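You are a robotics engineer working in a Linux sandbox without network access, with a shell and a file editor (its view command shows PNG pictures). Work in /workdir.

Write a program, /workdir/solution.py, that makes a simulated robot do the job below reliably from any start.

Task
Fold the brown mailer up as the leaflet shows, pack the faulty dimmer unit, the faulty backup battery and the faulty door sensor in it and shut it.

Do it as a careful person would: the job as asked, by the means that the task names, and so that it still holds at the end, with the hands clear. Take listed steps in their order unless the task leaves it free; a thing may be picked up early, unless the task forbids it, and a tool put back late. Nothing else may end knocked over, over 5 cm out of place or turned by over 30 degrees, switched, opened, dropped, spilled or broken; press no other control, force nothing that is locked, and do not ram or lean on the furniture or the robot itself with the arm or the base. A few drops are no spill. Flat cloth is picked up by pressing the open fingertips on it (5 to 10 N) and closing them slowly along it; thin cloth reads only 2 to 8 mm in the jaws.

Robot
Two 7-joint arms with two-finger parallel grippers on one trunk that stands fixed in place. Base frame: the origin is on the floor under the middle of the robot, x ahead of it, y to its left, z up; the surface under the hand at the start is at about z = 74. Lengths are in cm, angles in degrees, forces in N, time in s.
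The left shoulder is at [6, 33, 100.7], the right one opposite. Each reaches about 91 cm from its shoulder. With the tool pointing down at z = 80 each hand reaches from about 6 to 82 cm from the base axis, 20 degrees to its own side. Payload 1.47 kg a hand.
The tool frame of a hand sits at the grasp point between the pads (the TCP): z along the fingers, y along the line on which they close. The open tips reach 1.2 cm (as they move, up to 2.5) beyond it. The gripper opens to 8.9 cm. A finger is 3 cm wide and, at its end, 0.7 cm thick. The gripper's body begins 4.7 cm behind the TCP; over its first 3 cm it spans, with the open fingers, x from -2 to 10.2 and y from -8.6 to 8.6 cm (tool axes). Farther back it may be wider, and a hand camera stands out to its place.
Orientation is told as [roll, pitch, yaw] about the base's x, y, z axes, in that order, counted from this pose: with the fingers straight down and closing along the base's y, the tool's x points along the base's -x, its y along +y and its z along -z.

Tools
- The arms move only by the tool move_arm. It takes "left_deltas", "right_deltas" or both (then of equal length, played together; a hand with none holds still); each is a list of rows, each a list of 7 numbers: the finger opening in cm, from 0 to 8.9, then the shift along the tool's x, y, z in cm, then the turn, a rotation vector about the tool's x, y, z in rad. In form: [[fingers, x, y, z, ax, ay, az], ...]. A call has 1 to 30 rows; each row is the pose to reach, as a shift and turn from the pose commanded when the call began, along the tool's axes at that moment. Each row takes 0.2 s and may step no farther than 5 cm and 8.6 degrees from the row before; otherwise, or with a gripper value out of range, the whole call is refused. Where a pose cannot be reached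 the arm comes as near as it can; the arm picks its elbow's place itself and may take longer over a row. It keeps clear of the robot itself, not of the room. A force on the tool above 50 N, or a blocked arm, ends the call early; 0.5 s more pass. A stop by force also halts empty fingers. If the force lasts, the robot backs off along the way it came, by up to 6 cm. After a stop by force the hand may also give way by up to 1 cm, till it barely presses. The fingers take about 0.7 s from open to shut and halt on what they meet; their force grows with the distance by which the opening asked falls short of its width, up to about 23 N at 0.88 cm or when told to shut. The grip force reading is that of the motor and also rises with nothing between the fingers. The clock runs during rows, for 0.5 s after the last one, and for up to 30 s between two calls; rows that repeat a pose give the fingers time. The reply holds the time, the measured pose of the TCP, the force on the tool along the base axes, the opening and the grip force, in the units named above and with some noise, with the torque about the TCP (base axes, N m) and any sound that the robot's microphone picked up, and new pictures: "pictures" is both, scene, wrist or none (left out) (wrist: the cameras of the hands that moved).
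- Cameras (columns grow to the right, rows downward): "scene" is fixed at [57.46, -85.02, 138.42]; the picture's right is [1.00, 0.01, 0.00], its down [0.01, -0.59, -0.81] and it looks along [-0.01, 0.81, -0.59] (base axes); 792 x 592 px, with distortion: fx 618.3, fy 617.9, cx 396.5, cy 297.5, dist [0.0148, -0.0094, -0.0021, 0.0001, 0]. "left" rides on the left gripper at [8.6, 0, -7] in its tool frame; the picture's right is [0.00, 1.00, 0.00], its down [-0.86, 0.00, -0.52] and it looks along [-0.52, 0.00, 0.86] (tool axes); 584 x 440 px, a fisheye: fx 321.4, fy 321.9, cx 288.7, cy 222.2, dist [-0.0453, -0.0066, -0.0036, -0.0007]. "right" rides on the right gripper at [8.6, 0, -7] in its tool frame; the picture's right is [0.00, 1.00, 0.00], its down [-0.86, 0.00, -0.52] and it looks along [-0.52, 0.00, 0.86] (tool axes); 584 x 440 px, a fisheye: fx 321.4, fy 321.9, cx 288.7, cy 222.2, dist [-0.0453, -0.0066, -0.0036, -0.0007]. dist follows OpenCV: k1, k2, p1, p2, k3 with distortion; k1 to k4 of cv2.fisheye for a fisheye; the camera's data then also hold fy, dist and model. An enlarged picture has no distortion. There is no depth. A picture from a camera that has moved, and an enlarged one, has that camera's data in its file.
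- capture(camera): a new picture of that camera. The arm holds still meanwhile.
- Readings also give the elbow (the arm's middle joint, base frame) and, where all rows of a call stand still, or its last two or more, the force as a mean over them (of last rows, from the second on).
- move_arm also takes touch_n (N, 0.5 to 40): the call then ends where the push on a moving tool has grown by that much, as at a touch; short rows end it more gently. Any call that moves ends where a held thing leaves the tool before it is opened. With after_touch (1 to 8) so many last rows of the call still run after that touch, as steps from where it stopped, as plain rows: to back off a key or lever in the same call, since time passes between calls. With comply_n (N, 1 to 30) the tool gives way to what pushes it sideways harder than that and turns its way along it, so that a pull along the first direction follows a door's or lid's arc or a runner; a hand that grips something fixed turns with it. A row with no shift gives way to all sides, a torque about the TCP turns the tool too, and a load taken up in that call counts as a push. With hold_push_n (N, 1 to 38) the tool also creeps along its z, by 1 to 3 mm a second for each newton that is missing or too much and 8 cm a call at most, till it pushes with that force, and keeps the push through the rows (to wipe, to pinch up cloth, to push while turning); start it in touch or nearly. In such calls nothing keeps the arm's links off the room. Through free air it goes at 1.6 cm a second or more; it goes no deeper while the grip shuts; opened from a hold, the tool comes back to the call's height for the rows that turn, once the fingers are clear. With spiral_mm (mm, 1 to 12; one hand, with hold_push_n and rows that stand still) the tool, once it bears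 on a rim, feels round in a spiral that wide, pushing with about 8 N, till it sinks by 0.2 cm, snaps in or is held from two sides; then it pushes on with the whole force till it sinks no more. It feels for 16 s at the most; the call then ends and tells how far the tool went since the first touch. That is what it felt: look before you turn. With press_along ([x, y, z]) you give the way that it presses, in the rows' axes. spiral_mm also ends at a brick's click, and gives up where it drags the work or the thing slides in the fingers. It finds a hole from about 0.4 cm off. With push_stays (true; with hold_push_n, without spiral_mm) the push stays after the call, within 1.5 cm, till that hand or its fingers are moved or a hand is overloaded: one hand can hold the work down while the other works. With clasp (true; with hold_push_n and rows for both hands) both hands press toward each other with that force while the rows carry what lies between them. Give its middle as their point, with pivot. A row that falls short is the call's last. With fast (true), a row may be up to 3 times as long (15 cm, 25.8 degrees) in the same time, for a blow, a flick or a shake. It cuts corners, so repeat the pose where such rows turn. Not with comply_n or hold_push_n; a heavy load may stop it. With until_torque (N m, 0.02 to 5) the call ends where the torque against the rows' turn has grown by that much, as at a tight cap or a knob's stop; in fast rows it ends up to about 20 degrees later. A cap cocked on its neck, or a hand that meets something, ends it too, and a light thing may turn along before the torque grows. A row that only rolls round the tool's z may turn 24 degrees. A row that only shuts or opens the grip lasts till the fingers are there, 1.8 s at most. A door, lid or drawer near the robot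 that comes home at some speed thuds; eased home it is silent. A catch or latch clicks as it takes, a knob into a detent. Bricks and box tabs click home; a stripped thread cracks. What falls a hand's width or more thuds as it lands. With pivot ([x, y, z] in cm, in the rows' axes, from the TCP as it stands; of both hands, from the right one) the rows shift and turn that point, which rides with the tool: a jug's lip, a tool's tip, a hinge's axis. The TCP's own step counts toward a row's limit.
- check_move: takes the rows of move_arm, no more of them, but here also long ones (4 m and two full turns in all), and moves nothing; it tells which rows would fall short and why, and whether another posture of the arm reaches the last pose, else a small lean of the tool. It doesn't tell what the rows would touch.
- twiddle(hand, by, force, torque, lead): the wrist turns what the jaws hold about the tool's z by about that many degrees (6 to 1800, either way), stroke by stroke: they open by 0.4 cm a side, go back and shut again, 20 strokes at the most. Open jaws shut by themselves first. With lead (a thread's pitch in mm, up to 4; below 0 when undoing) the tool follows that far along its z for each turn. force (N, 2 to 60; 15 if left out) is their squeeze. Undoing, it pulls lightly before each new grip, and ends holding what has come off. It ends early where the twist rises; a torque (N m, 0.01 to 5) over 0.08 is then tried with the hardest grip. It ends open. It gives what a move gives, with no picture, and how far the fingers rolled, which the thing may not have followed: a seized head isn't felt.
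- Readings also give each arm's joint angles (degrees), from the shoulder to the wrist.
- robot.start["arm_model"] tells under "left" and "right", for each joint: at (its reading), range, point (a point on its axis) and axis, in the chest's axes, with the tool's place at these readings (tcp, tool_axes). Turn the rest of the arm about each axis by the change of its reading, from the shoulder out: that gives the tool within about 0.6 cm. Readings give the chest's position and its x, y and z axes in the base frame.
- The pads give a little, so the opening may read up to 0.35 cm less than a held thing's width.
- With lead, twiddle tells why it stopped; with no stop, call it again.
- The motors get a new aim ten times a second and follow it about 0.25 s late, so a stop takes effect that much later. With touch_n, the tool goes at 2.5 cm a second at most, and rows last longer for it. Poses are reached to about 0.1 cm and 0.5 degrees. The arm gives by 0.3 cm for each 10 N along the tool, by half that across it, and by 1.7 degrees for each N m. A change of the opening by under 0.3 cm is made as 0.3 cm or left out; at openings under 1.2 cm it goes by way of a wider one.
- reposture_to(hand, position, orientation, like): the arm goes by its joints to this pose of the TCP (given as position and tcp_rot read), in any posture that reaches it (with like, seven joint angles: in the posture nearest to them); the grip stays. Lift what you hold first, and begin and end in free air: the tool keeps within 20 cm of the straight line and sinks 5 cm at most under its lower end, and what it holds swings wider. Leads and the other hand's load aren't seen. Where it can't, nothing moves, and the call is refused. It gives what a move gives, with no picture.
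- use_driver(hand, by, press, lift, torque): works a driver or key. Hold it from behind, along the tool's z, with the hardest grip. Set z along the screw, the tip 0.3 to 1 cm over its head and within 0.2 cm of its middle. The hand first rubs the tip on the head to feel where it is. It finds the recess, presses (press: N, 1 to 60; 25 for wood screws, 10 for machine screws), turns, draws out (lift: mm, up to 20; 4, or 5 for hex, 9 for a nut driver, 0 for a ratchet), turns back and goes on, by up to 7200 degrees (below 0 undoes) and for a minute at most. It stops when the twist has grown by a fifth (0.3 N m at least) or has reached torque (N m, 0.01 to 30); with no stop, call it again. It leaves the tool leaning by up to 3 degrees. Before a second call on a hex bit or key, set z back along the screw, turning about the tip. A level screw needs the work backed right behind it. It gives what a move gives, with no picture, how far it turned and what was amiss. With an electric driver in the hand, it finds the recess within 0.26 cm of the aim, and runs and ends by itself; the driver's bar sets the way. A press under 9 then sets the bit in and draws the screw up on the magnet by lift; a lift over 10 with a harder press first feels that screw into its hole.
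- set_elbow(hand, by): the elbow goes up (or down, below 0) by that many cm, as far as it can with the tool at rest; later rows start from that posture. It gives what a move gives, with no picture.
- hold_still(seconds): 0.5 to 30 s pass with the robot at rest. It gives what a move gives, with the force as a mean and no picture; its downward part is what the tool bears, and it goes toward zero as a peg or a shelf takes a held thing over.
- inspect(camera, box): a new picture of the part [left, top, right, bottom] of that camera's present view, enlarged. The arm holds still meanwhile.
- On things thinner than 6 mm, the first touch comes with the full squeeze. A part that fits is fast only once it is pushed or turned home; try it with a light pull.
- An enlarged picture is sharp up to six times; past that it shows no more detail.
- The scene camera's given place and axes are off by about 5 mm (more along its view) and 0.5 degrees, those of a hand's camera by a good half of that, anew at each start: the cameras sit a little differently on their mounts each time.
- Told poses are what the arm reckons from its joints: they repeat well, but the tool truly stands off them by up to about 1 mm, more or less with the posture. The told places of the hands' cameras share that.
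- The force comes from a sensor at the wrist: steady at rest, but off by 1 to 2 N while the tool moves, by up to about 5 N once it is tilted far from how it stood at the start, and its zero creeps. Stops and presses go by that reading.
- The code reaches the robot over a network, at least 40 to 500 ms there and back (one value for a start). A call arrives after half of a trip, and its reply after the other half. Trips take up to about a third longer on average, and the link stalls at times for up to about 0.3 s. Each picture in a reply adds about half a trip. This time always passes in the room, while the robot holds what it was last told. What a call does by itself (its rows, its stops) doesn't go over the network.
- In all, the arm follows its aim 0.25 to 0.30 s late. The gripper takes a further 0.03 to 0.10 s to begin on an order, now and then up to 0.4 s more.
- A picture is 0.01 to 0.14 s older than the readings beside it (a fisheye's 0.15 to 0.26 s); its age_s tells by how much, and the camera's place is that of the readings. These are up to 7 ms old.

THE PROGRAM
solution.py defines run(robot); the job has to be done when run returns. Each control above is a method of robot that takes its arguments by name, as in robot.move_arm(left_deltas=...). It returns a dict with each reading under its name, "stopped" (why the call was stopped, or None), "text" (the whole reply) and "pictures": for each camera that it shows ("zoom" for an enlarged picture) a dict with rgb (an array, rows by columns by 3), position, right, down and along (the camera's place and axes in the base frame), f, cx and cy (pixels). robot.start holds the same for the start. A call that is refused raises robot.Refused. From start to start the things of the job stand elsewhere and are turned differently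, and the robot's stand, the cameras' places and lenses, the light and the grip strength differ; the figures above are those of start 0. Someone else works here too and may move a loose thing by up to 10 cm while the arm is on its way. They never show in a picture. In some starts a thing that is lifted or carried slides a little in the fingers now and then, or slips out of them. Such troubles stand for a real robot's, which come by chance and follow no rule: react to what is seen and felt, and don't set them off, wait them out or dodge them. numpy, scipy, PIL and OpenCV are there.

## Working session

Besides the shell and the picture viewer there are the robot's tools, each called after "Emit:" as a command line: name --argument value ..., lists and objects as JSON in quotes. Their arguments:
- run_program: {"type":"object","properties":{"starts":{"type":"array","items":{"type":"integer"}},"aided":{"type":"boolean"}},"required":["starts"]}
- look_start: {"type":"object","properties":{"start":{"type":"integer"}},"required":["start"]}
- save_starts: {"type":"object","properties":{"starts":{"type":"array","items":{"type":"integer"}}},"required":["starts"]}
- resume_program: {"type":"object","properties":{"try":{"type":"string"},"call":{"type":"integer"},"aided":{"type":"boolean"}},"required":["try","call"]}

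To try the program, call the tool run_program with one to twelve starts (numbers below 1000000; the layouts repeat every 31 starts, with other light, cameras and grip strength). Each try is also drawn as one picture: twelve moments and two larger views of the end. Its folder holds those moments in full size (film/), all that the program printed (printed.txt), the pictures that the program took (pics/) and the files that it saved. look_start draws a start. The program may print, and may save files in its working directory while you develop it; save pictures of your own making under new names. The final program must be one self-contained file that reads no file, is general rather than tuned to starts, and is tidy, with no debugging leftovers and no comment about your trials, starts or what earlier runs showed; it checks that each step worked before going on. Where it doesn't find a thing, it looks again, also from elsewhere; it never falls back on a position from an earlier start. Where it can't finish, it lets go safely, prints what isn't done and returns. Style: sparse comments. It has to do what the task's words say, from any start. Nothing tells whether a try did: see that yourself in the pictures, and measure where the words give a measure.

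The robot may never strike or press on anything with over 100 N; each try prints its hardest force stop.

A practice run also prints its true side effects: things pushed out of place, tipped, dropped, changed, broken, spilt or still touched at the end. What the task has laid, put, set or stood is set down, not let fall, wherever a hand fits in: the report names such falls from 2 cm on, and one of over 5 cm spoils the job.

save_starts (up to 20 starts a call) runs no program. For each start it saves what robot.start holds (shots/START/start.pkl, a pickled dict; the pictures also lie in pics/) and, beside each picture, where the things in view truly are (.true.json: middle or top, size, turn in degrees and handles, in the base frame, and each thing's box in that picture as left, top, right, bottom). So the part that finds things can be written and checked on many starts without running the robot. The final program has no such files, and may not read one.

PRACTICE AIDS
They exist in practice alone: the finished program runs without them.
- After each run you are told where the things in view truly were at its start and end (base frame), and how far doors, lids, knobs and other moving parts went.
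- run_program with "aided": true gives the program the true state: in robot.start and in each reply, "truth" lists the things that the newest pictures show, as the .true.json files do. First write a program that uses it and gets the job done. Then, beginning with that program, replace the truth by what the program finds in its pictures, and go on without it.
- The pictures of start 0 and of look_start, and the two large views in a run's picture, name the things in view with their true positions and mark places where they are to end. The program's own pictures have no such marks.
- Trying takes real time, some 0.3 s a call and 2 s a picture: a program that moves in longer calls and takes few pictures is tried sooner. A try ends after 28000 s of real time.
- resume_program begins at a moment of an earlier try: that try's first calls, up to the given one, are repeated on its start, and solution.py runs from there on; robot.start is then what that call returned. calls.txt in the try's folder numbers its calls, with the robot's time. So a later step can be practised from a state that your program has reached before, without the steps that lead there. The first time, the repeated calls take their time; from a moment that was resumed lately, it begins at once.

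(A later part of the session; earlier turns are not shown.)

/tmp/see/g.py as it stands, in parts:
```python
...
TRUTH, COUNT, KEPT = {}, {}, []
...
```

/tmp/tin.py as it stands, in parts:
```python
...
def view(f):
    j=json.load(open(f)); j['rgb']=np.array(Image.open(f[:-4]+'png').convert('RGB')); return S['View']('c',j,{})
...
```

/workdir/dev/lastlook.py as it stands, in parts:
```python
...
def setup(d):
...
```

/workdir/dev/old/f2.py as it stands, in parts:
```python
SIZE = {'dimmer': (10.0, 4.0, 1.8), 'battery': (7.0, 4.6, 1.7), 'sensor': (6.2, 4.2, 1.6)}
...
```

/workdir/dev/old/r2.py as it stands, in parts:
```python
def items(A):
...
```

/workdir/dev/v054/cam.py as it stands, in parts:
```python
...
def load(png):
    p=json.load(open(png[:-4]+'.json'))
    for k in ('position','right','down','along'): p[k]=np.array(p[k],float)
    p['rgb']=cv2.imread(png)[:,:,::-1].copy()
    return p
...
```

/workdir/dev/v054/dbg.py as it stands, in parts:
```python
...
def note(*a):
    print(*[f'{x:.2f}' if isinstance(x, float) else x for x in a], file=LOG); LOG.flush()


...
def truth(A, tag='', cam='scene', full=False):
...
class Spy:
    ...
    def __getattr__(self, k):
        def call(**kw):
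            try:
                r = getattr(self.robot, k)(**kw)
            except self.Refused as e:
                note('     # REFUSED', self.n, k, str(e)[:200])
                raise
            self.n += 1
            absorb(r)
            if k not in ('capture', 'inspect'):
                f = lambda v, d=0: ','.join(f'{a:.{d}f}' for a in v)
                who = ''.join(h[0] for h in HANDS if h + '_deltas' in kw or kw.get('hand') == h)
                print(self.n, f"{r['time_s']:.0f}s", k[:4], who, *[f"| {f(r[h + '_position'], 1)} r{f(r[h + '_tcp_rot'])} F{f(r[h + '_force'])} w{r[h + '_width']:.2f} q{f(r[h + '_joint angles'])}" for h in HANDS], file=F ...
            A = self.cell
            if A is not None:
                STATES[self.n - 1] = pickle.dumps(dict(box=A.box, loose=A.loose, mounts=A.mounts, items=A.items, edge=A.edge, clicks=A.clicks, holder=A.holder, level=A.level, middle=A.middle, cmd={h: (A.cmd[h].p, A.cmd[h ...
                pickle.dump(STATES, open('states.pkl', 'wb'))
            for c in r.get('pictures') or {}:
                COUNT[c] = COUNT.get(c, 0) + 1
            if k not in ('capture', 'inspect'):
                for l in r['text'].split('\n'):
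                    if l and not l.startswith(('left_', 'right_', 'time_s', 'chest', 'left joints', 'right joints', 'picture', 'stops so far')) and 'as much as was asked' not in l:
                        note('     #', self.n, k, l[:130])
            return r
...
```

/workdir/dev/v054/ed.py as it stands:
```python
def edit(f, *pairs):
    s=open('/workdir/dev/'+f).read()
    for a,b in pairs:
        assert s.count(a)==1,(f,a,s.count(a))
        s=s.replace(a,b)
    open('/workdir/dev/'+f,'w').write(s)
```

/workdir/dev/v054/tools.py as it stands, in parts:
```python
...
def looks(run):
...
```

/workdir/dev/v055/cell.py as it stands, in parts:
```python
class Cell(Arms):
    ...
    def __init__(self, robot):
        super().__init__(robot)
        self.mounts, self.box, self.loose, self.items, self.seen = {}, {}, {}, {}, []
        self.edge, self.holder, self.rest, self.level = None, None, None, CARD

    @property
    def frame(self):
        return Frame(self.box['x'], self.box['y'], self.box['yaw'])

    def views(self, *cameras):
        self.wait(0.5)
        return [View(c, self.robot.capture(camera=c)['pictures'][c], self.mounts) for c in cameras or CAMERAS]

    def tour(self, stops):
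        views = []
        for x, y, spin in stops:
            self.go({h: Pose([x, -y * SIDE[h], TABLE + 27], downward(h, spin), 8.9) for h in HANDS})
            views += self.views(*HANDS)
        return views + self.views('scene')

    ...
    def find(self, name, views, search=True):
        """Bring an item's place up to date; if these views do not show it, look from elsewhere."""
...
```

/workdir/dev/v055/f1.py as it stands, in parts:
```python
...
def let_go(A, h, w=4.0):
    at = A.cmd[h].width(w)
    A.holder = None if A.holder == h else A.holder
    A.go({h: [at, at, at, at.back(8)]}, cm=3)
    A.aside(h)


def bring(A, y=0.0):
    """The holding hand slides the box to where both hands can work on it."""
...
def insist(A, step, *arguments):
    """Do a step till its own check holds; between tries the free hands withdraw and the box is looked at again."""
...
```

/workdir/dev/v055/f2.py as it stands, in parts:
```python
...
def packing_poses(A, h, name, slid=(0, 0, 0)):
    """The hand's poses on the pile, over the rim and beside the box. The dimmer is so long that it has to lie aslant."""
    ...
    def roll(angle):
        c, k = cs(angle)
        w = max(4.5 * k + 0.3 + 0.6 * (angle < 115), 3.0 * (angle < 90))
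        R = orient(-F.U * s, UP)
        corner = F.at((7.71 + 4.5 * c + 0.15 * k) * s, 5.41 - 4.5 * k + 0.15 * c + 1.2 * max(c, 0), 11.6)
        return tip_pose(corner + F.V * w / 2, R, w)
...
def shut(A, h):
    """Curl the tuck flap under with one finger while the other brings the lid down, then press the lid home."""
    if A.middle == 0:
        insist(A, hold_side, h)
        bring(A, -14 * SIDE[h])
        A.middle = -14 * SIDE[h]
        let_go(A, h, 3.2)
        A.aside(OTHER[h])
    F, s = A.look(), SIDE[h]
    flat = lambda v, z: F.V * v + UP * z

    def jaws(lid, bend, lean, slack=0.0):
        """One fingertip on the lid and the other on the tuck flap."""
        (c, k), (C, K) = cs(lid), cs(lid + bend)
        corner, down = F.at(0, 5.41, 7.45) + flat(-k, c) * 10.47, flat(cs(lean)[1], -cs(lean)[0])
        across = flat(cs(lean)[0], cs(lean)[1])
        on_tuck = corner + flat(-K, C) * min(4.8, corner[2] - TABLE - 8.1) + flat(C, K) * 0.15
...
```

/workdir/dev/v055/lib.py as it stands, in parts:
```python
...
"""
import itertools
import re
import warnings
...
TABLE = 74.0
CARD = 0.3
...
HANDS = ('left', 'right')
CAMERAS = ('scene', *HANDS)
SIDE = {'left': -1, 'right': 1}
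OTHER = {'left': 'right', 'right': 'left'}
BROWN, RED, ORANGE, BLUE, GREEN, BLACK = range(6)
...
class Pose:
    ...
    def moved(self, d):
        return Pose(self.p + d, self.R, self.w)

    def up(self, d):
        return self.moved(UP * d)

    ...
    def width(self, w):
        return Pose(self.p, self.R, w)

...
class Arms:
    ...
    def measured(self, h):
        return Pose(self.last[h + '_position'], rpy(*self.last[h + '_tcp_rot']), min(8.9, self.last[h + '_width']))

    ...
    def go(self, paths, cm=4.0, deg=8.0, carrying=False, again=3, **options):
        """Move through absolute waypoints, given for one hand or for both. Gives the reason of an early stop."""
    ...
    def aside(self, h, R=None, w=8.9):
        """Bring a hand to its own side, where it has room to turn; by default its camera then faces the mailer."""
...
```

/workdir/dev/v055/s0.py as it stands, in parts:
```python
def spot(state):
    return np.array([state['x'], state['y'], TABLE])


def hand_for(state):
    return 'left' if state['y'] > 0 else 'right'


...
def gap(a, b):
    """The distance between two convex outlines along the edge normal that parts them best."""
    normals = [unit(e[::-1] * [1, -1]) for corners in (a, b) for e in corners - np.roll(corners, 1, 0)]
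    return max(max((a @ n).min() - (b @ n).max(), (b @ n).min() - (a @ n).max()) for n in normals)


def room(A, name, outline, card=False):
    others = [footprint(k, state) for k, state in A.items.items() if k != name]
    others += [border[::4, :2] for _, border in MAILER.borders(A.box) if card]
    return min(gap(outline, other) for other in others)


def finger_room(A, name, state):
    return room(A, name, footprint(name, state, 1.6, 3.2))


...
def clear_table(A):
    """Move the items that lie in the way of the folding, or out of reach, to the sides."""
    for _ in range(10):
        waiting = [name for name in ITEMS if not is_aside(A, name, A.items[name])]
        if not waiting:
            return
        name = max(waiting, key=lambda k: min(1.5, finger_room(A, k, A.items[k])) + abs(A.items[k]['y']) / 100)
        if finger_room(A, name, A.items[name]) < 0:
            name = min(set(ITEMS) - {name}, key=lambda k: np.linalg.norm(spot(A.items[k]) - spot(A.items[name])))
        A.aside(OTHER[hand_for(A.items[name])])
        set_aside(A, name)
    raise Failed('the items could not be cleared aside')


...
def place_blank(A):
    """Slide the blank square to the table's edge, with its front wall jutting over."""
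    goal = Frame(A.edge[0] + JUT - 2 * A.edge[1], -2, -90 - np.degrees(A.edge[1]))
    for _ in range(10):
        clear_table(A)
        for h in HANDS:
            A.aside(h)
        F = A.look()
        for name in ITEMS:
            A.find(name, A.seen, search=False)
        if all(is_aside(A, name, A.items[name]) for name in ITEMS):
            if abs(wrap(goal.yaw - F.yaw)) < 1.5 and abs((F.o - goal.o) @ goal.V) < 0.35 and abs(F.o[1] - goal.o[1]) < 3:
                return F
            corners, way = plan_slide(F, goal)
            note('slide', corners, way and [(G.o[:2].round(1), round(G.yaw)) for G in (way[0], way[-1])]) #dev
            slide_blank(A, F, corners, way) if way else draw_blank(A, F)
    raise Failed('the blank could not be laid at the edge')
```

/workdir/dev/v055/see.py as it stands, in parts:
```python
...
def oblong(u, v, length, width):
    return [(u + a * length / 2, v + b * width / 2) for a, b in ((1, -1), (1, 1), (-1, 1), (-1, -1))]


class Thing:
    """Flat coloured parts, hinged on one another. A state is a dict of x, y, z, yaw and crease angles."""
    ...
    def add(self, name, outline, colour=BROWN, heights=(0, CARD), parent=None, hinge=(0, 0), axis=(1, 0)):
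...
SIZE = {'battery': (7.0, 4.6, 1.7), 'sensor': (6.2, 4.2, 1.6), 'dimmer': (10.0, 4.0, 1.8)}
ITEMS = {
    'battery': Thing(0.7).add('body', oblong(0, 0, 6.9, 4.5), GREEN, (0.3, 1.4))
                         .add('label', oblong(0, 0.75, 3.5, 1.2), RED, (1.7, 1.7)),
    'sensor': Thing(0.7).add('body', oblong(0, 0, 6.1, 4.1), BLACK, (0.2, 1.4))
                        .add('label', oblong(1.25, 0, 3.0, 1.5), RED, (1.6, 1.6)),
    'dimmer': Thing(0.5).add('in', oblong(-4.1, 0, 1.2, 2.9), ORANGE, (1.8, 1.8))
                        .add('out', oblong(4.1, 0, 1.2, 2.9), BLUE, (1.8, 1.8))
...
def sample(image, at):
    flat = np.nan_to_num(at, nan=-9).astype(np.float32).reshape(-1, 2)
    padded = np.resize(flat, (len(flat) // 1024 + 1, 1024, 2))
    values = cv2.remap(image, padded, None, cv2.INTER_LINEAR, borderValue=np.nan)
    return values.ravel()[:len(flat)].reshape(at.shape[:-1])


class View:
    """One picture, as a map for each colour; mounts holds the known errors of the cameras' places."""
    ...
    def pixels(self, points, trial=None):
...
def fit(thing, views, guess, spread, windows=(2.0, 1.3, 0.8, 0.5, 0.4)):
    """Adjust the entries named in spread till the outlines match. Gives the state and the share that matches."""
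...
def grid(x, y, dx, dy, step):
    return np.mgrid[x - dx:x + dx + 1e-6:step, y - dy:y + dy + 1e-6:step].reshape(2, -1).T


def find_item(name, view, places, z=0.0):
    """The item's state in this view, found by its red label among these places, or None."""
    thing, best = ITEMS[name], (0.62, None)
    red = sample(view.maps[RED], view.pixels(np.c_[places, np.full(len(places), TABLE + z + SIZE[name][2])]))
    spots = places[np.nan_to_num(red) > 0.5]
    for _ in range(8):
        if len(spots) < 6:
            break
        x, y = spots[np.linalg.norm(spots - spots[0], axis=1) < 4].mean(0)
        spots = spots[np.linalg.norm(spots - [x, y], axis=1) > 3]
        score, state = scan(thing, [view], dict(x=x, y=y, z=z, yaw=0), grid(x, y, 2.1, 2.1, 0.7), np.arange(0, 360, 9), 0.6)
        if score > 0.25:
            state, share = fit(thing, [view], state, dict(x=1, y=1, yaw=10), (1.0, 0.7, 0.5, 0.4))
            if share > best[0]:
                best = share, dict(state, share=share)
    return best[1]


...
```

View /workdir/v/m.png

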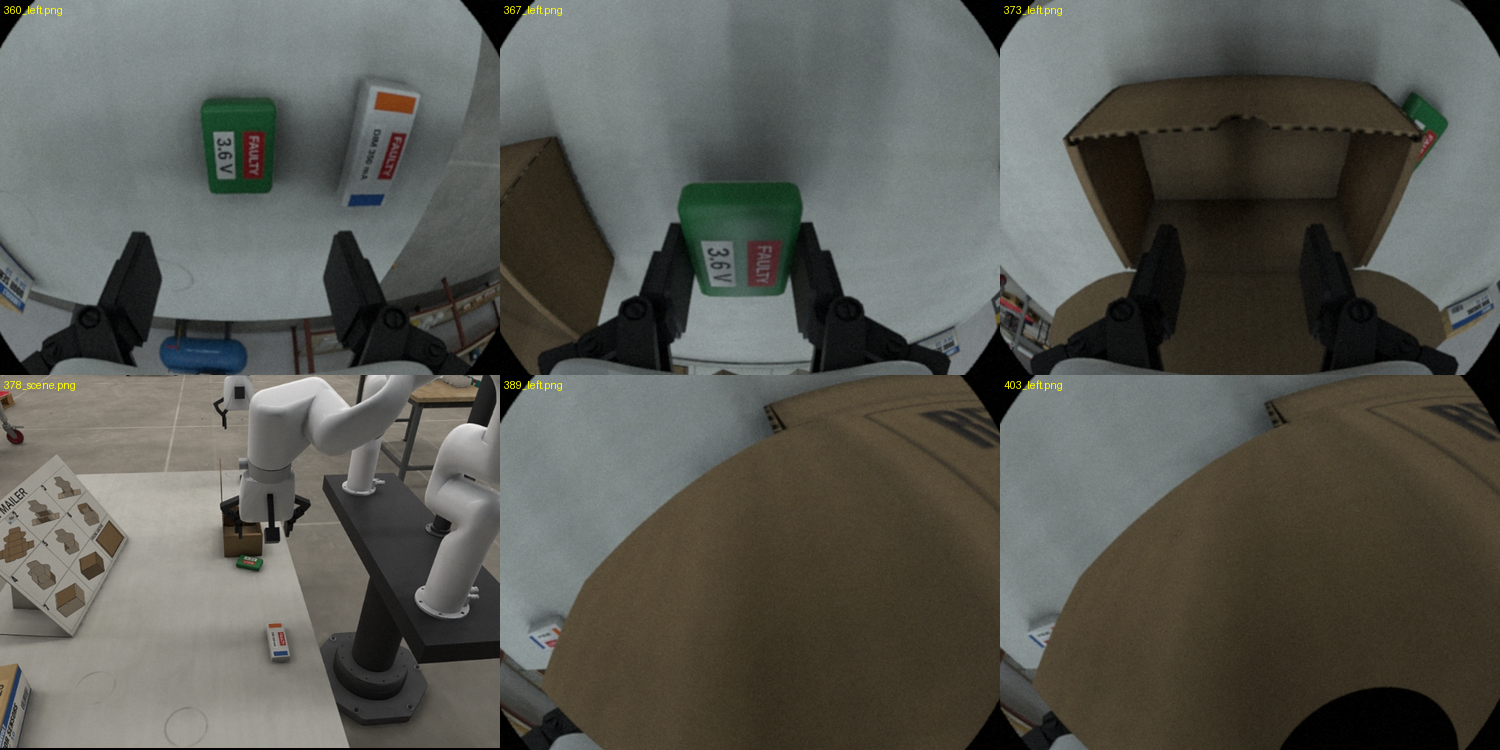

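```bash
cd /workdir
for d in runs/052_*; do echo $d $(grep "DONE side_wall right" $d/log.txt) $(python3 - <<E
import pickle
S=pickle.load(open('$d/states.pkl','rb'))
import re
n=int([l for l in open('$d/log.txt') if 'DONE side_wall right' in l][0].split()[3])
s=pickle.loads(S[n]); print({k:(round(v['x']),round(v['y'])) for k,v in s['items'].items()}, round(s['box']['x']), s['holder'])
E
); done; sed -n 1,125p dev/f2.py
```

```text
runs/052_start10 DONE side_wall right 296 503.40 {'battery': (49, 43), 'sensor': (49, -43), 'dimmer': (59, 43)} 54 None
runs/052_start11 DONE side_wall right 321 569.30 {'battery': (59, 43), 'sensor': (49, -43), 'dimmer': (49, 43)} 54 None
runs/052_start17 DONE side_wall right 304 559.30 {'battery': (49, 43), 'sensor': (49, -43), 'dimmer': (58, 49)} 54 None
runs/052_start21 DONE side_wall right 320 555.20 {'battery': (49, 43), 'sensor': (49, -43), 'dimmer': (59, 43)} 54 None
runs/052_start22 DONE side_wall right 296 510.30 {'battery': (49, 43), 'sensor': (49, -43), 'dimmer': (59, 43)} 54 None
runs/052_start23 DONE side_wall right 296 595.30 {'battery': (49, 43), 'sensor': (49, -43), 'dimmer': (59, 43)} 54 None
runs/052_start24 DONE side_wall right 308 579.60 {'battery': (59, 43), 'sensor': (49, -43), 'dimmer': (49, 43)} 54 None
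runs/052_start25 DONE side_wall right 308 622.20 {'battery': (49, 43), 'sensor': (49, -43), 'dimmer': (59, 43)} 54 None
runs/052_start37 DONE side_wall right 282 489.30 {'battery': (59, 43), 'sensor': (54, -43), 'dimmer': (49, 43)} 54 None
runs/052_start38 DONE side_wall right 353 601.90 {'battery': (69, 43), 'sensor': (59, -43), 'dimmer': (59, 43)} 60 None
runs/052_start39 DONE side_wall right 307 529.40 {'battery': (59, 43), 'sensor': (49, -43), 'dimmer': (49, 43)} 54 None
runs/052_start4 DONE side_wall right 318 527.20 {'battery': (49, 43), 'sensor': (49, -43), 'dimmer': (59, 43)} 54 None


LAYING = {'battery': (0, 10, 0, 0.3), 'sensor': (0, 10, 0, 0.3), 'dimmer': (52, 17, 7, 0.6)}


def in_hand(A, h, name, grip):
    """How far the item lies from where it was gripped, in the hand's axes, by the last look."""
    picture, now = dict(A.seen[CAMERAS.index(h)].lens), A.measured(h)
    Q = grip.R @ now.R.T
    picture.update({k: Q @ picture[k] for k in ('right', 'down', 'along')}, position=grip.p + Q @ (picture['position'] - now.p))
    state, share = fit(ITEMS[name], [View(h, picture, A.mounts)], A.items[name], dict(x=0.5, y=0.5, z=0.5, yaw=3))
    note('   in hand', (spot(state) - spot(A.items[name])).round(2)[:2], state['z'], wrap(state['yaw'] - A.items[name]['yaw']), share) #dev
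    return grip.R.T @ (spot(state) + UP * min(state['z'], 0) - spot(A.items[name])) * (share > 0.4)


def packing_poses(A, h, name, slid=(0, 0, 0)):
    """The hand's poses on the pile, over the rim and beside the box. The dimmer is so long that it has to lie aslant."""
    F, s, width = A.frame, SIDE[h], SIZE[name][1]
    aslant, lean, tilt, v = LAYING[name]
    along = -F.V * cs(aslant)[0] - F.U * s * cs(aslant)[1]
    front, centre = np.cross(UP, along) * s, F.at(0, v, A.level)
    put = grasp(centre, along, width, lean).turned(centre + front * width / 2, np.cross(UP, front), tilt).width(0)
    put = put.moved(-put.R @ slid)
    over = put.up(9.5 - A.level).moved(-F.V * 1.2)
    return put, over, over.moved(F.U * s * 19)


def lower_in(A, h, name, grip, way):
    """Set the held item down on the pile, by feel. Gives the height of its underside, or None if it has slipped."""
    for _ in range(2):
        A.look()
        put, over, beside = packing_poses(A, h, name, in_hand(A, h, name, grip))
        if A.go({h: [beside, over, put.up(7.9 - A.level).moved(-A.frame.V * 0.3)]}, carrying=True):
            return None
        for newtons in (4, 7):
            stop = A.go({h: [put.up(1), put.up(max(CARD - A.level, -1.8) - 0.9)]}, cm=0.5, touch_n=newtons, carrying=True)
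            high = A.measured(h).p[2] - put.p[2]
            show(A, f'set {high:.2f}', h) #dev
            if 'left the tool' in stop or A.measured(h).w < SIZE[name][1] - 1:
                return None
            if high < 1:
                break
        if high < 2.2:
            return A.level + high
        if A.go({h: [over, beside, way[-1]]}, carrying=True):
            return None
    if not A.go({h: way[::-1]}, carrying=True):
        raise Blocked(f'the {name} does not go into the box')
    return None


def lies_inside(A, h, name):
    view, places = A.views(h)[0], grid(A.box['x'], A.box['y'], 5, 8, 0.3)
    # Everything is dark in the box's shade, so there black is what is neither card nor green.
    view.maps[BLACK] *= (1 - view.maps[BROWN]) * (1 - view.maps[GREEN])
    return any(find_item(name, view, places, z) for z in {A.level, CARD})


def pack(A, name):
    (_, width, thick), (aslant, lean, _, _) = SIZE[name], LAYING[name]
    h, grip = take(A, name, lean)
    beside = packing_poses(A, h, name)[2]
    shift = (beside.p + A.frame.U * SIDE[h] * 10 - grip.p) * [1, 1, 0]
    way = [grip.up(2.5), *swung(grip.up(2.5), -SIDE[h] * (aslant - spin_for(A.items[name])), shift), beside.up(-6.6)]
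    level = None if A.go({h: way}, carrying=True) else lower_in(A, h, name, grip, way)
    _, over, beside = (pose.width(width + 0.8) for pose in packing_poses(A, h, name))
    release(A, h, over.w, np.clip(over.p[2] - A.cmd[h].p[2], 0, 8 if level is None else 4))
    if np.linalg.norm((A.cmd[h].p - over.p)[:2]) > 20:
        A.enter(h, beside)
    A.go({h: over})
    inside = lies_inside(A, h, name)
    note('   inside', inside, level); note('   T', name, TRUTH.get(name)) #dev
    A.go({h: beside.up(1)})
    A.aside(h)
    A.look()
    if level is None and not inside:
        A.find(name, A.seen)
        return False
    A.level += thick
    return True


def tuck(A, h):
    """Crease the tuck flap."""
    insist(A, hold_side, OTHER[h])
    bring(A)
    F, s, first = A.frame, SIDE[h], A.box.get('tuck', 0)
    hinge = F.at(0, 5.41, 17.92)
    grip = tip_pose(hinge + F.U * s * 4.7 + UP * 3.6, orient(-F.U * s * cs(20)[0] - UP * cs(20)[1], -UP))
    at = lambda deg, w=0: grip.turned(hinge, F.U, deg).width(w)
    A.enter(h, at(first, 5).back(8))
    A.go({h: [at(first, 5)] * 3 + [at(first)] * 4}, cm=3)
    show(A, 'tuck held', h) #dev
    if not grips(A, h, CARD):
        return False
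    A.go({h: [at(k) for k in np.linspace(first, 112, 15)[1:]]})
    A.go({h: [at(k) for k in range(104, 55, -8)] + [at(56, 4)] * 3 + [at(56, 4).back(9)]})
    A.aside(h)
    A.expect(8, {'tuck': 55})
    A.look()
    if A.shows({'tuck': 0}):
        A.box['tuck'] = 10
    return A.box['tuck'] > 42


def wing(A, h):
    """Roll a wing of the lid far inward between the open fingers, so that it springs back to square."""
    insist(A, hold_side, OTHER[h])
    F, s = A.frame, SIDE[h]

    def roll(angle):
        c, k = cs(angle)
        w = max(4.5 * k + 0.3 + 0.6 * (angle < 115), 3.0 * (angle < 90))
        R = orient(-F.U * s, UP)
        corner = F.at((7.71 + 4.5 * c + 0.15 * k) * s, 5.41 - 4.5 * k + 0.15 * c + 1.2 * max(c, 0), 11.6)
        return tip_pose(corner + F.V * w / 2, R, w)
    start = roll(0).moved(F.V * 2)
    A.enter(h, start.back(8))
    A.go({h: [start] + [roll(a) for a in range(0, 91, 15)]}, cm=3)
    A.go({h: [roll(a) for a in range(100, 161, 10)] + [roll(162)] * 2})
    A.wait(4)
    A.go({h: [roll(a) for a in range(150, 79, -14)] + [roll(80).back(9)]})
    A.aside(h)
    A.expect(5, {f'{h} wing': 94})
    A.look()
```

```bash
cd /workdir; PYTHONPATH=dev python3 - <<'E'
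from ed import edit
edit('f2.py',
("""def pack(A, name):
    (_, width, thick), (aslant, lean, _, _) = SIZE[name], LAYING[name]
""",'''def shift_box(A, h, y):
    """Slide the box along the table's edge by one of its side walls."""
    if A.middle != y:
        insist(A, hold_side, h)
        bring(A, y)
        A.middle = y
        let_go(A, h, 3.2)
        A.aside(OTHER[h])


def make_room(A, name):
    """Lay an item aside again that has come to lie against another, or by the box, which then gives way meanwhile."""
    item = A.items[name]
    h = OTHER[hand_for(item)]
    if abs(item['y'] - A.box['y']) < 24:
        shift_box(A, h, -16 * SIDE[h])
    if A.middle or finger_room(A, name, item) < 0.8:
        A.find(name, A.views())
        clear_table(A)
        shift_box(A, hand_for(A.box), 0)


def pack(A, name):
    (_, width, thick), (aslant, lean, _, _) = SIZE[name], LAYING[name]
    make_room(A, name)
'''),
("""    _, over, beside = (pose.width(width + 0.8) for pose in packing_poses(A, h, name))
""","""    A.items[name].update(x=A.cmd[h].p[0], y=A.cmd[h].p[1] - SIDE[h] * 3)
    _, over, beside = (pose.width(width + 0.8) for pose in packing_poses(A, h, name))
"""),
("""        A.find(name, A.seen)
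        return False
    A.level += thick
""","""        A.find(name, A.seen, search=False)
        return False
    del A.items[name]
    A.level += thick
"""),
("""        if A.go({h: [beside, over, put.up(7.9""","""        if DROPS.get(name): #dev
            A.go({h: [beside, over.moved(A.frame.U * SIDE[h] * DROPS[name].pop(0))]}, carrying=True) #dev
            A.go({h: [A.cmd[h].width(SIZE[name][1] + 1.2)] * 4}); truth(A); note('   DROPPED', name, A.cmd[h].p.round(1), TRUTH.get(name)) #dev
            return None #dev
        if A.go({h: [beside, over, put.up(7.9"""),
("""LAYING = {""","""DROPS = {} #dev
LAYING = {"""),
("""    if A.middle == 0:
        insist(A, hold_side, h)
        bring(A, -14 * SIDE[h])
        A.middle = -14 * SIDE[h]
        let_go(A, h, 3.2)
        A.aside(OTHER[h])
""","""    shift_box(A, h, -14 * SIDE[h])
"""))
edit('s0.py',
("for e in corners - np.roll(corners, 1, 0)]","for e in corners - np.roll(corners, 1, 0) if e.any()]"),
("return min(gap(outline, other) for other in others)","return min((gap(outline, other) for other in others), default=np.inf)"),
("waiting = [name for name in ITEMS if","waiting = [name for name in A.items if"),
("name = min(set(ITEMS) - {name}","name = min(set(A.items) - {name}"))
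edit('cell.py',("Pose([x, -y * SIDE[h], TABLE + 27]","Pose([x, self.middle - y * SIDE[h], TABLE + 27]"))
E
grep -n "#dev" dev/cell.py dev/s0.py | head -30; cat dev/lg.sh
dev/r.sh 052_start22 296 <<'E'
DROPS.update(battery=[12.5], sensor=[10.5], dimmer=[11.5])
for name in ITEMS:
    insist(A, pack, name); note('DONE', name, robot.n)
E
```

```text
dev/cell.py:37:            note('survey', share, *[f'{c}:' + ','.join(f'{state[c, k]:.2f}' for k in range(6)) for c in CAMERAS]) #dev
dev/cell.py:41:                note('edge', self.edge); versus(self, 'survey', state, share) #dev
dev/cell.py:58:                versus(self, name, self.items[name], best['share'], len(agree)) #dev
dev/cell.py:79:            keep(self) #dev
dev/cell.py:85:            versus(self, 'look', state, share) #dev
dev/cell.py:101:        note('   shows', *[f'{short(k)}={v}' for k, v in angles.items()], card / max(area, 150), area) #dev
dev/s0.py:66:            show(A, 'taken', h) #dev
dev/s0.py:98:    show(A, 'put', h) #dev
dev/s0.py:164:        show(A, 'caged') #dev
dev/s0.py:166:        show(A, 'slid') #dev
dev/s0.py:197:            note('slide', corners, way and [(G.o[:2].round(1), round(G.yaw)) for G in (way[0], way[-1])]) #dev
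#!/bin/bash
d=$(ls -d /workdir/runs/*/ | sort | tail -1); echo $d; cut -c1-${1:-200} $d/log.txt; tail -5 $d/printed.txt | cut -c1-300
```

Emit:
resume_program --try "052_start22" --call 296 --aided true

```text
start 22: the program ran to its end; ended at 631 s after 68 calls; force stops 0; side effects: returns battery was dropped, not set down; faulty backup battery was let fall 9 cm into its place; picture: runs/056_start22/film.png
truly, at the start (base frame, cm): brown mailer middle [58.4, -7.6, 74.1], turned -110.0 degrees; faulty dimmer unit middle [50.2, 17.5, 74.9], turned -164.0 degrees; brown mailer inside top [58.7, -7.7, 74.3], turned -110.0 degrees; faulty backup battery middle [54.2, 32.0, 74.8], turned -120.0 degrees; faulty door sensor middle [66.2, -36.8, 74.8], turned -38.0 degrees; brown mailer right front ear middle [46.3, -14.8, 74.1], turned to -0.0 degrees (shut 90.0, open 0.0); brown mailer right outer wall middle [54.1, -19.3, 74.1], turned to -0.0 degrees (shut 90.0, open 0.0); brown mailer right wall top middle [52.7, -23.1, 74.1], turned to 0.0 degrees (shut 90.0, open 0.0); brown mailer front wall middle [49.9, -4.5, 74.1], turned to -0.0 degrees (shut 90.0, open 0.0); brown mailer right inner wall middle [51.4, -26.7, 74.1], turned to 0.0 degrees (shut 90.0, open 0.0); brown mailer right back ear middle [63.0, -20.8, 74.1], turned to 0.0 degrees (shut 90.0, open 0.0); brown mailer left front ear middle [53.7, 5.7, 74.1], turned to -0.0 degrees (shut 90.0, open 0.0); brown mailer back wall middle [66.9, -10.7, 74.1], turned to -0.0 degrees (shut 90.0, open 0.0); brown mailer left outer wall middle [62.6, 4.2, 74.1], turned to -0.0 degrees (shut 90.0, open 0.0); brown mailer left inner wall middle [65.3, 11.6, 74.1], turned to 0.0 degrees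 (shut 90.0, open 0.0); brown mailer right lid wing middle [71.6, -23.5, 74.1], turned to 0.0 degrees (shut 90.0, open 0.0)
truly, at the end (base frame, cm): brown mailer middle [60.8, -0.5, 74.1], turned -94.0 degrees; faulty dimmer unit middle [59.1, 43.1, 74.9], turned 90.0 degrees; brown mailer inside top [61.2, -0.6, 74.3], turned -94.0 degrees; faulty backup battery middle [60.4, 11.4, 75.1], turned 171.0 degrees; faulty door sensor middle [49.1, -43.0, 74.8], turned -89.0 degrees; brown mailer right inner wall middle [59.5, -20.9, 74.2], turned to 0.1 degrees (shut 90.0, open 0.0); brown mailer right lid wing middle [65.6, -11.3, 86.6], turned to -1.3 degrees (shut 90.0, open 0.0); brown mailer left inner wall middle [62.1, 19.8, 74.3], turned to 0.7 degrees (shut 90.0, open 0.0); brown mailer right wall top middle [59.8, -17.0, 74.2], turned to 0.0 degrees (shut 90.0, open 0.0); brown mailer left lid wing middle [66.9, 9.5, 86.6], turned to 0.0 degrees (shut 90.0, open 0.0); brown mailer left wall top middle [61.9, 15.9, 74.2], turned to 0.8 degrees (shut 90.0, open 0.0); brown mailer left front ear middle [53.0, 10.9, 75.7], turned to -0.6 degrees (shut 90.0, open 0.0); brown mailer right front ear middle [52.8, -8.5, 77.9], turned to 90.1 degrees (shut 90.0, open 0.0); brown mailer right outer wall middle [60.0, -13.0, 74.2], turned to 0.3 degrees (shut 90.0, open 0.0); brown mailer right back ear middle [63.3, -9.2, 77.7], turned to 89.6 degrees (shut 90.0, open 0.0); brown mailer left outer wall middle [61.6, 11.9, 74.1], turned to -0.0 degrees (shut 90.0, open 0.0)
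truly, parts that move: brown mailer right front ear turns from 90 (shut) to 0 (open) degrees: -0 at the start, -0 to 171.6 on the way, 90.1 at the end; brown mailer right outer wall turns from 90 (shut) to 0 (open) degrees: -0 at the start, -2.1 to 1.8 on the way, 0.3 at the end; brown mailer right wall top turns from 90 (shut) to 0 (open) degrees: 0 at the start, -0.4 to 0.8 on the way, 0 at the end; brown mailer front wall turns from 90 (shut) to 0 (open) degrees: -0 at the start, -3.7 to 89.7 on the way, 26.3 at the end; brown mailer right inner wall turns from 90 (shut) to 0 (open) degrees: 0 at the start, -0.5 to 0.9 on the way, 0.1 at the end; brown mailer right back ear turns from 90 (shut) to 0 (open) degrees: 0 at the start, -76.7 to 155.8 on the way, 89.6 at the end; brown mailer left front ear turns from 90 (shut) to 0 (open) degrees: -0 at the start, -0.8 to 1.8 on the way, -0.6 at the end; brown mailer back wall turns from 90 (shut) to 0 (open) degrees: -0 at the start, -1.1 to 162.1 on the way, 89.9 at the end
Setback at pack battery: its check failed.
Setback at hold side right: its check failed.
Setback at hold side right: its check failed.
Setback at hold side right: its check failed.
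Not done: hold side right: its check failed
```

```bash
cd /workdir; cat dev/t.sh; cat dev/tools.py | head -60; grep -n "find_item\|ITEMS\[" dev/{see,cell,s0,f1,f2}.py; sed -n 48,70p dev/cell.py
```

```text
#!/bin/bash
# run a perception script (stdin) with the dev files loaded
mkdir -p /tmp/see; cd /tmp/see; (cd /workdir/dev; cat lib.py see.py ${FILES} tools.py; cat) > g.py; python3 g.py "$@"


import sys, json, glob, time, pickle
np.set_printoptions(precision=2, suppress=True, linewidth=170)


def load(png):
    p = json.load(open(png[:-4] + '.json'))
    for k in ('position', 'right', 'down', 'along'):
        p[k] = np.array(p[k], float)
    p['rgb'] = cv2.imread(png)[:, :, ::-1].copy()
    return p


def things(n):
    T = {}
    for f in glob.glob(f'/workdir/shots/{n}/pics/*.true.json'):
        j = json.load(open(f)); j = j if isinstance(j, list) else j.get('things', j.get('truth'))
        for t in j:
            T[t['name']] = t
    return T


def start_views(n, mounts):
    return [View(c, load(f'/workdir/shots/{n}/pics/000_{c}.png'), mounts) for c in ('scene', 'left', 'right')]


def pic_view(f, mounts):
    n = f.split('_')[-1][:-4]
    return View(n, load(f), mounts)


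def draw(v, thing, state, window=0.4, k=1.0, crop=True):
    im = np.clip(v.lens['rgb'][:, :, ::-1] * 1.25, 0, 255).astype(np.uint8)
    im = cv2.resize(im, None, fx=k, fy=k, interpolation=cv2.INTER_CUBIC)
    q = lambda p: (int(round((p[0] + 0.5) * k - 0.5)), int(round((p[1] + 0.5) * k - 0.5)))
    o = v.outline(thing, state)
    for p in o[2]:
        cv2.circle(im, q(p), 1, (255, 0, 0), -1)
    for p in v.edges(thing, state, window)[0][2]:
        cv2.circle(im, q(p), 1, (0, 0, 255), -1)
    return im


def sheet(ims, cols, w, out='/workdir/v/a.png'):
    ims = [cv2.resize(i, (w, int(w * 0.75)), interpolation=cv2.INTER_AREA) for i in ims]
    ims += [ims[0] * 0] * (-len(ims) % cols)
    cv2.imwrite(out, np.vstack([np.hstack(ims[i:i + cols]) for i in range(0, len(ims), cols)]))



def looks(run):
    d = glob.glob(f'/workdir/runs/{run}*')[0]
    fs = {c: sorted(glob.glob(f'{d}/pics/*_{c}.png'), key=lambda f: int(f.split('/')[-1].split('_')[0])) for c in CAMERAS}
    off = {c: int(bool(fs[c]) and fs[c][0].split('/')[-1].startswith('000')) for c in CAMERAS}
    for k in pickle.load(open(d + '/kept.pkl', 'rb')):
        k['files'] = [fs[c][k['count'][c] - 1 + off[c]] for c in CAMERAS]
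        yield k


dev/see.py:238:def find_item(name, view, places, z=0.0):
dev/see.py:240:    thing, best = ITEMS[name], (0.62, None)
dev/cell.py:53:            seen = [(item, view) for view in views for item in [find_item(name, view, places)] if item]
dev/cell.py:57:                self.items[name] = fit(ITEMS[name], agree, best, dict(x=1, y=1, yaw=10), (0.6, 0.4, 0.4))[0]
dev/f2.py:12:    state, share = fit(ITEMS[name], [View(h, picture, A.mounts)], A.items[name], dict(x=0.5, y=0.5, z=0.5, yaw=3))
dev/f2.py:61:    return any(find_item(name, view, places, z) for z in {A.level, CARD})

    def find(self, name, views, search=True):
        """Bring an item's place up to date; if these views do not show it, look from elsewhere."""
        places = grid(self.edge[0] + 25, 0, 25, 62, 0.3)
        for stop in ((55, 30, 90), (64, 26, 20), (58, 36, 200), (62, 20, 130), (58, 22, 270), None):
            seen = [(item, view) for view in views for item in [find_item(name, view, places)] if item]
            if seen:
                best = max(seen, key=lambda pair: pair[0]['share'] - np.linalg.norm(pair[1].place - spot(pair[0])) / 200)[0]
                agree = [view for item, view in seen if np.linalg.norm(spot(item) - spot(best)) < 1.5]
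                self.items[name] = fit(ITEMS[name], agree, best, dict(x=1, y=1, yaw=10), (0.6, 0.4, 0.4))[0]
                versus(self, name, self.items[name], best['share'], len(agree)) #dev
            if seen or not search:
                return self.items[name]
            if stop:
                for h in HANDS:
                    self.aside(h, downward(h, stop[2]))
                views = self.tour([(stop[0], stop[1] + 8 * bool(self.loose), stop[2])])
        raise Failed(f'the {name} was not found')

    def hold(self, h):
        self.holder, self.rest = h, self.cmd[h]

    def expect(self, doubt, angles):
```

```bash
cd /workdir; sed -n 232,256p dev/see.py; PYTHONPATH=dev python3 - <<'E'
from ed import edit
edit('see.py',
('''def find_item(name, view, places, z=0.0):
    """The item's state in this view, found by its red label among these places, or None."""
    thing, best = ITEMS[name], (0.62, None)
    red = sample(view.maps[RED], view.pixels(np.c_[places, np.full(len(places), TABLE + z + SIZE[name][2])]))
    spots = places[np.nan_to_num(red) > 0.5]
    for _ in range(8):
''','''def find_item(thing, view, places, z=0.0):
    """The item's state in this view, found by the colour of its last part among these places, or None."""
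    mark, best = list(thing.parts.values())[-1], (0.62, None)
    size, height = max(4, np.linalg.norm(np.ptp(mark['corners'], axis=0))), TABLE + z + mark['corners'][0, 2]
    tint = sample(view.maps[mark['colour']], view.pixels(np.c_[places, np.full(len(places), height)]))
    spots = places[np.nan_to_num(tint) > 0.5]
    for _ in range(40):
'''),
("axis=1) < 4].mean(0)","axis=1) < size].mean(0)"),
("axis=1) > 3]","axis=1) > 0.75 * size]"),
("""ITEMS = {
    'battery': Thing(0.7).add('body', oblong(0, 0, 6.9, 4.5), GREEN, (0.3, 1.4))
                         .add('label', oblong(0, 0.75, 3.5, 1.2), RED, (1.7, 1.7)),
    'sensor': Thing(0.7).add('body', oblong(0, 0, 6.1, 4.1), BLACK, (0.2, 1.4))
                        .add('label', oblong(1.25, 0, 3.0, 1.5), RED, (1.6, 1.6)),
""","""BODIES = {'battery': Thing(0.7).add('body', oblong(0, 0, 6.9, 4.5), GREEN, (0.3, 1.4)),
          'sensor': Thing(0.7).add('body', oblong(0, 0, 6.1, 4.1), BLACK, (0.2, 1.4))}
ITEMS = {
    'battery': copy.deepcopy(BODIES['battery']).add('label', oblong(0, 0.75, 3.5, 1.2), RED, (1.7, 1.7)),
    'sensor': copy.deepcopy(BODIES['sensor']).add('label', oblong(1.25, 0, 3.0, 1.5), RED, (1.6, 1.6)),
"""))
edit('lib.py',("import itertools\n","import copy\nimport itertools\n"))
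edit('cell.py',("find_item(name, view, places)","find_item(self.looks[name], view, places)"),
("fit(ITEMS[name], agree","fit(self.looks[name], agree"),
("self.level = None, None, None, CARD\n","self.level = None, None, None, CARD\n        self.looks = dict(ITEMS)\n"))
edit('f2.py',("fit(ITEMS[name], [View","fit(A.looks[name], [View"),
("any(find_item(name, view, places, z) for z in {A.level, CARD})","any(find_item(thing, view, places, z) for thing in (ITEMS[name], A.looks[name]) for z in {A.level, CARD})"),
("""    A.items[name].update(x=A.cmd[h].p[0], y=A.cmd[h].p[1] - SIDE[h] * 3)
""","""    if level is None:
        # It has fallen near the hand, and its label may now face down.
        A.items[name].update(x=A.cmd[h].p[0], y=A.cmd[h].p[1] - SIDE[h] * 3)
        A.looks[name] = BODIES.get(name, ITEMS[name])
"""))
E
dev/final.sh
cat > /tmp/t1.py <<'E'
import sys; sys.argv=['x']; sys.path.insert(0,'/workdir/dev')
from lastlook import *
import time
def two(d):
    A,fs,V=setup(d); places=S['grid'](A.edge[0]+25,0,25,62,0.3); out=d.split('/')[-1]
    for tag,l in (('start',fs[3:10]),('end',fs[-3:]),('mid',fs[len(fs)//2:len(fs)//2+3])):
        vs=V(l)
        for n in ('battery','sensor'):
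            t=time.time()
            ref=[S['find_item'](S['ITEMS'][n],v,places) for v in vs]; b=[S['find_item'](S['BODIES'][n],v,places) for v in vs]
            r=[x for x in ref if x]
            bad=[(v.name,round(x['x']),round(x['y']),round(x['share'],2)) for v,x in zip(vs,b) if x and (not r or np.hypot(x['x']-r[0]['x'],x['y']-r[0]['y'])>1.5)]
            out+=f" | {tag} {n[0]} {len(r)}/{sum(map(bool,b))} {bad or ''}"
        out+=f' {time.time()-t:.0f}s'
    return out
with Pool(4) as P: print(*P.map(two,sorted(glob.glob('/workdir/runs/05[345]*'))),sep='\n')
E
cd /workdir; timeout 570 python3 /tmp/t1.py
```

```text
def grid(x, y, dx, dy, step):
    return np.mgrid[x - dx:x + dx + 1e-6:step, y - dy:y + dy + 1e-6:step].reshape(2, -1).T


def find_item(name, view, places, z=0.0):
    """The item's state in this view, found by its red label among these places, or None."""
    thing, best = ITEMS[name], (0.62, None)
    red = sample(view.maps[RED], view.pixels(np.c_[places, np.full(len(places), TABLE + z + SIZE[name][2])]))
    spots = places[np.nan_to_num(red) > 0.5]
    for _ in range(8):
        if len(spots) < 6:
            break
        x, y = spots[np.linalg.norm(spots - spots[0], axis=1) < 4].mean(0)
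        spots = spots[np.linalg.norm(spots - [x, y], axis=1) > 3]
        score, state = scan(thing, [view], dict(x=x, y=y, z=z, yaw=0), grid(x, y, 2.1, 2.1, 0.7), np.arange(0, 360, 9), 0.6)
        if score > 0.25:
            state, share = fit(thing, [view], state, dict(x=1, y=1, yaw=10), (1.0, 0.7, 0.5, 0.4))
            if share > best[0]:
                best = share, dict(state, share=share)
    return best[1]


def table_edge(views):
053_start400 | start b 3/5  | start s 4/4  6s | end b 0/0  | end s 0/0  3s | mid b 2/2  | mid s 1/1  5s
053_start401 | start b 3/4  | start s 3/4 [('scene', 52, 1, np.float64(0.63))] 4s | end b 0/0  | end s 0/1 [('scene', 47, 10, np.float64(0.67))] 3s | mid b 1/1  | mid s 0/1 [('scene', 47, 32, np.float64(0.63))] 6s
053_start402 | start b 4/4  | start s 4/5  5s | end b 0/0  | end s 0/0  3s | mid b 0/0  | mid s 0/1 [('scene', 55, 45, np.float64(0.63))] 5s
053_start405 | start b 3/4  | start s 4/4  5s | end b 0/0  | end s 0/0  4s | mid b 1/0  | mid s 0/0  5s
053_start409 | start b 6/6  | start s 3/3  5s | end b 0/0  | end s 0/0  4s | mid b 1/1  | mid s 0/0  4s
053_start410 | start b 5/5  | start s 4/5 [('scene', 61, 1, np.float64(0.7))] 4s | end b 0/0  | end s 0/0  3s | mid b 1/1  | mid s 1/0  5s
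053_start411 | start b 5/5  | start s 3/3  4s | end b 0/0  | end s 0/0  3s | mid b 2/2  | mid s 1/1  5s
053_start416 | start b 3/4  | start s 6/6  5s | end b 0/0  | end s 0/0  3s | mid b 0/0  | mid s 0/0  4s
053_start419 | start b 4/4  | start s 6/6  3s | end b 0/0  | end s 0/0  3s | mid b 0/0  | mid s 1/1  4s
053_start421 | start b 6/6  | start s 5/5  5s | end b 0/0  | end s 0/0  3s | mid b 0/0  | mid s 1/1  4s
053_start429 | start b 5/5  | start s 6/5  5s | end b 0/0  | end s 0/0  3s | mid b 1/1  | mid s 0/0  5s
053_start430 | start b 6/6  | start s 3/3  6s | end b 0/0  | end s 0/0  3s | mid b 0/0  | mid s 1/1  5s
054_start10028 | start b 6/6  | start s 4/4  5s | end b 0/0  | end s 0/0  3s | mid b 1/1  | mid s 0/1 [('scene', 52, -19, np.float64(0.77))] 5s
054_start1023 | start b 2/4  | start s 3/4  4s | end b 0/0  | end s 0/0  2s | mid b 1/0  | mid s 1/1  5s
054_start11022 | start b 5/5  | start s 6/6  4s | end b 0/0  | end s 0/0  4s | mid b 1/1  | mid s 0/1 [('scene', 59, 29, np.float64(0.7))] 4s
054_start12016 | start b 2/3  | start s 4/4  3s | end b 0/0  | end s 0/0  3s | mid b 1/0  | mid s 1/1  5s
054_start2016 | start b 6/6  | start s 3/2  6s | end b 0/0  | end s 0/0  4s | mid b 0/0  | mid s 0/0  4s
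054_start3010 | start b 3/4  | start s 5/5  4s | end b 0/0  | end s 0/0  2s | mid b 1/0  | mid s 0/0  5s
054_start4003 | start b 3/5  | start s 3/3  6s | end b 0/0  | end s 0/0  3s | mid b 0/0  | mid s 1/1  5s
054_start5027 | start b 4/5  | start s 2/3  5s | end b 0/0  | end s 0/0  3s | mid b 1/0  | mid s 0/1 [('scene', 60, 18, np.float64(0.7))] 5s
054_start6023 | start b 5/5  | start s 4/4  5s | end b 0/0  | end s 0/0  4s | mid b 1/1  | mid s 1/2  5s
054_start7016 | start b 3/4  | start s 3/4  4s | end b 0/0  | end s 0/0  4s | mid b 2/1  | mid s 0/0  4s
054_start8010 | start b 3/3  | start s 6/6  4s | end b 0/0  | end s 0/1 [('scene', 72, -20, np.float64(0.67))] 3s | mid b 0/0  | mid s 0/0  4s
054_start9004 | start b 2/2  | start s 5/4  3s | end b 2/2  | end s 0/1 [('left', 60, -60, np.float64(0.7))] 4s | mid b 1/1  | mid s 1/1  3s
055_start10028 | start b 6/6  | start s 4/4  3s | end b 0/0  | end s 0/0  1s | mid b 1/1  | mid s 0/1 [('scene', 52, -19, np.float64(0.83))] 2s
055_start1023 | start b 2/4  | start s 3/4  2s | end b 0/0  | end s 0/0  1s | mid b 1/0  | mid s 1/1  2s
055_start9004 | start b 2/2  | start s 5/4  2s | end b 1/1  | end s 1/1  1s | mid b 1/1  | mid s 0/0  2s
```

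```bash
cd /workdir; PYTHONPATH=dev python3 - <<'E'
from ed import edit
edit('see.py',("best = share, dict(state, share=share)","best = share, dict(state, share=share, model=thing)"))
edit('cell.py',
("""            seen = [(item, view) for view in views for item in [find_item(self.looks[name], view, places)] if item]
""","""            seen = sightings(ITEMS[name], views)
            if not seen and name in self.fallen and name in BODIES:
                seen = sightings(BODIES[name], [view for view in views if view.name in HANDS])
"""),
("""        places = grid(self.edge[0] + 25, 0, 25, 62, 0.3)
""","""        places = grid(self.edge[0] + 25, 0, 25, 62, 0.3)
        sightings = lambda thing, among: [(item, view) for view in among for item in [find_item(thing, view, places)] if item]
"""),
('''"""Bring an item's place up to date; if these views do not show it, look from elsewhere."""''',
 '''"""Bring an item's place up to date, looking from elsewhere if need be. One that has fallen may lie label down."""'''),
("fit(self.looks[name], agree","fit(best['model'], agree"),
("        self.looks = dict(ITEMS)\n","        self.fallen = set()\n"))
edit('f2.py',("fit(A.looks[name], [View(h, picture, A.mounts)], A.items[name], dict","fit(item['model'], [View(h, picture, A.mounts)], item, dict"),
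("    picture, now = dict(A.seen[CAMERAS.index(h)].lens), A.measured(h)","    picture, now, item = dict(A.seen[CAMERAS.index(h)].lens), A.measured(h), A.items[name]"),
("min(state['z'], 0) - spot(A.items[name]))","min(state['z'], 0) - spot(item))"),
("for thing in (ITEMS[name], A.looks[name]) for z","for thing in (ITEMS[name], BODIES.get(name)) if thing for z"),
("""        # It has fallen near the hand, and its label may now face down.
""",""),
("        A.looks[name] = BODIES.get(name, ITEMS[name])\n","        A.fallen.add(name)\n"))
import re
s=open('dev/dbg.py').read()
a=s.index("            A = self.cell\n"); b=s.index("            for c in r.get('pictures')")
open('dev/dbg.py','w').write(s[:a]+s[b:])
E
dev/final.sh
cat > /tmp/t1.py <<'E'
import sys; sys.argv=['x']; sys.path.insert(0,'/workdir/dev')
from lastlook import *
def two(d):
    A,fs,V=setup(d); out=d.split('/')[-1]
    x=np.clip(A.edge[0]+11,54,60)
    for f in fs:
        j=json.load(open(f)); n=int(f.split('/')[-1].split('_')[0])
        if n>300 and 'scene' not in f and abs(j['position'][1])<11 and j['position'][2]>88 and j['along'][2]<-0.6 and j['position'][0]<x-4:
            v=V([f])[0]; v.maps[5]*=(1-v.maps[0])*(1-v.maps[4]); P=S['grid'](x,0,5,8,0.3)
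            out+=f' |{n} '
            for k in S['ITEMS']:
                for tag,th in (('L',S['ITEMS'][k]),('B',S['BODIES'].get(k))):
                    if th:
                        r=[S['find_item'](th,v,P,z) for z in {'battery':(0.3,),'sensor':(0.3,2.0),'dimmer':(0.3,3.6)}[k]]
                        r=[q['share'] for q in r if q]
                        if r: out+=f'{k[0]}{tag}{max(r)*100:.0f} '
    return out
with Pool(4) as P: print(*P.map(two,sorted(glob.glob('/workdir/runs/05[345]*'))),sep='\n')
E
cd /workdir; timeout 570 python3 /tmp/t1.py
```

```text
053_start400 |334 bL83 bB75  |358 bL83 bB66  |388 sL95 sB93  |414 dL100 
053_start401 |337 bL83 bB66  |363 sL100 sB97  |389 dL100 
053_start402 |352 bL83 bB69  |378 sL95 sB93  |404 dL100 
053_start405 |352 bL83 bB78  |378 sL90 sB87  |404 dL100 
053_start409 |347 bL83 bB75  |373 sL93 sB90  |400 dL100 
053_start410 |413 bL83 bB69  |439 sL90 sB87  |465 dL100 
053_start411 |349 bL83 bB75  |372 bL83 bB69  |403 sL93 sB90  |440 dL100 
053_start416 |350 bL78 bB62  |376 sL100 sB100  |411 dL100 
053_start419 |350 bL83 bB75  |376 sL90 sB90  |402 dL100 
053_start421 |351 bL83 bB69  |377 sL93 sB90  |403 dL100 
053_start429 |351 bL83 bB69  |377 sL90 sB90  |403 dL100 
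053_start430 |352 bL83 bB78  |378 sL95 sB93  |404 dL100 
054_start10028 |352 bL83 bB69  |378 sL95 sB93  |404 dL100 
054_start1023 |379 bL83 bB75  |405 sL98 sB97  |431 sB63 dL100 
054_start11022 |355 bL78 bB69  |381 sL86 sB83  |407 dL100 
054_start12016 |373 bL83 bB69  |399 sL90 sB90  |425 dL100 
054_start2016 |349 bL80 bB69  |375 sL95 sB93  |401 dL100 
054_start3010 |371 bL83 bB75  |397 sL93 sB93  |423 sB63 dL100 
054_start4003 |371 bL83 bB75  |397 sL81 sB80  |435 dL100 
054_start5027 |364 bL83 bB69  |390 sL90 sB93  |413 sL79 sB87  |444 dL100 
054_start6023 |347  |377 bL83 bB62  |403 bL80  |429 sB70 
054_start7016 |359  |389 bL83 bB66  |417 sL90 sB90  |443 sB63 dL100 
054_start8010 |348 bL83 bB75  |374 sL93 sB90  |400 dL100 
054_start9004 |373 bL83 bB69 
055_start10028 |348 bL83 bB75  |374 sL95 sB93  |400 dL100 
055_start1023 |351 bL83 bB75  |377 sL98 sB93  |400 sL90 sB100  |431 dL100 
055_start9004 |373 
```

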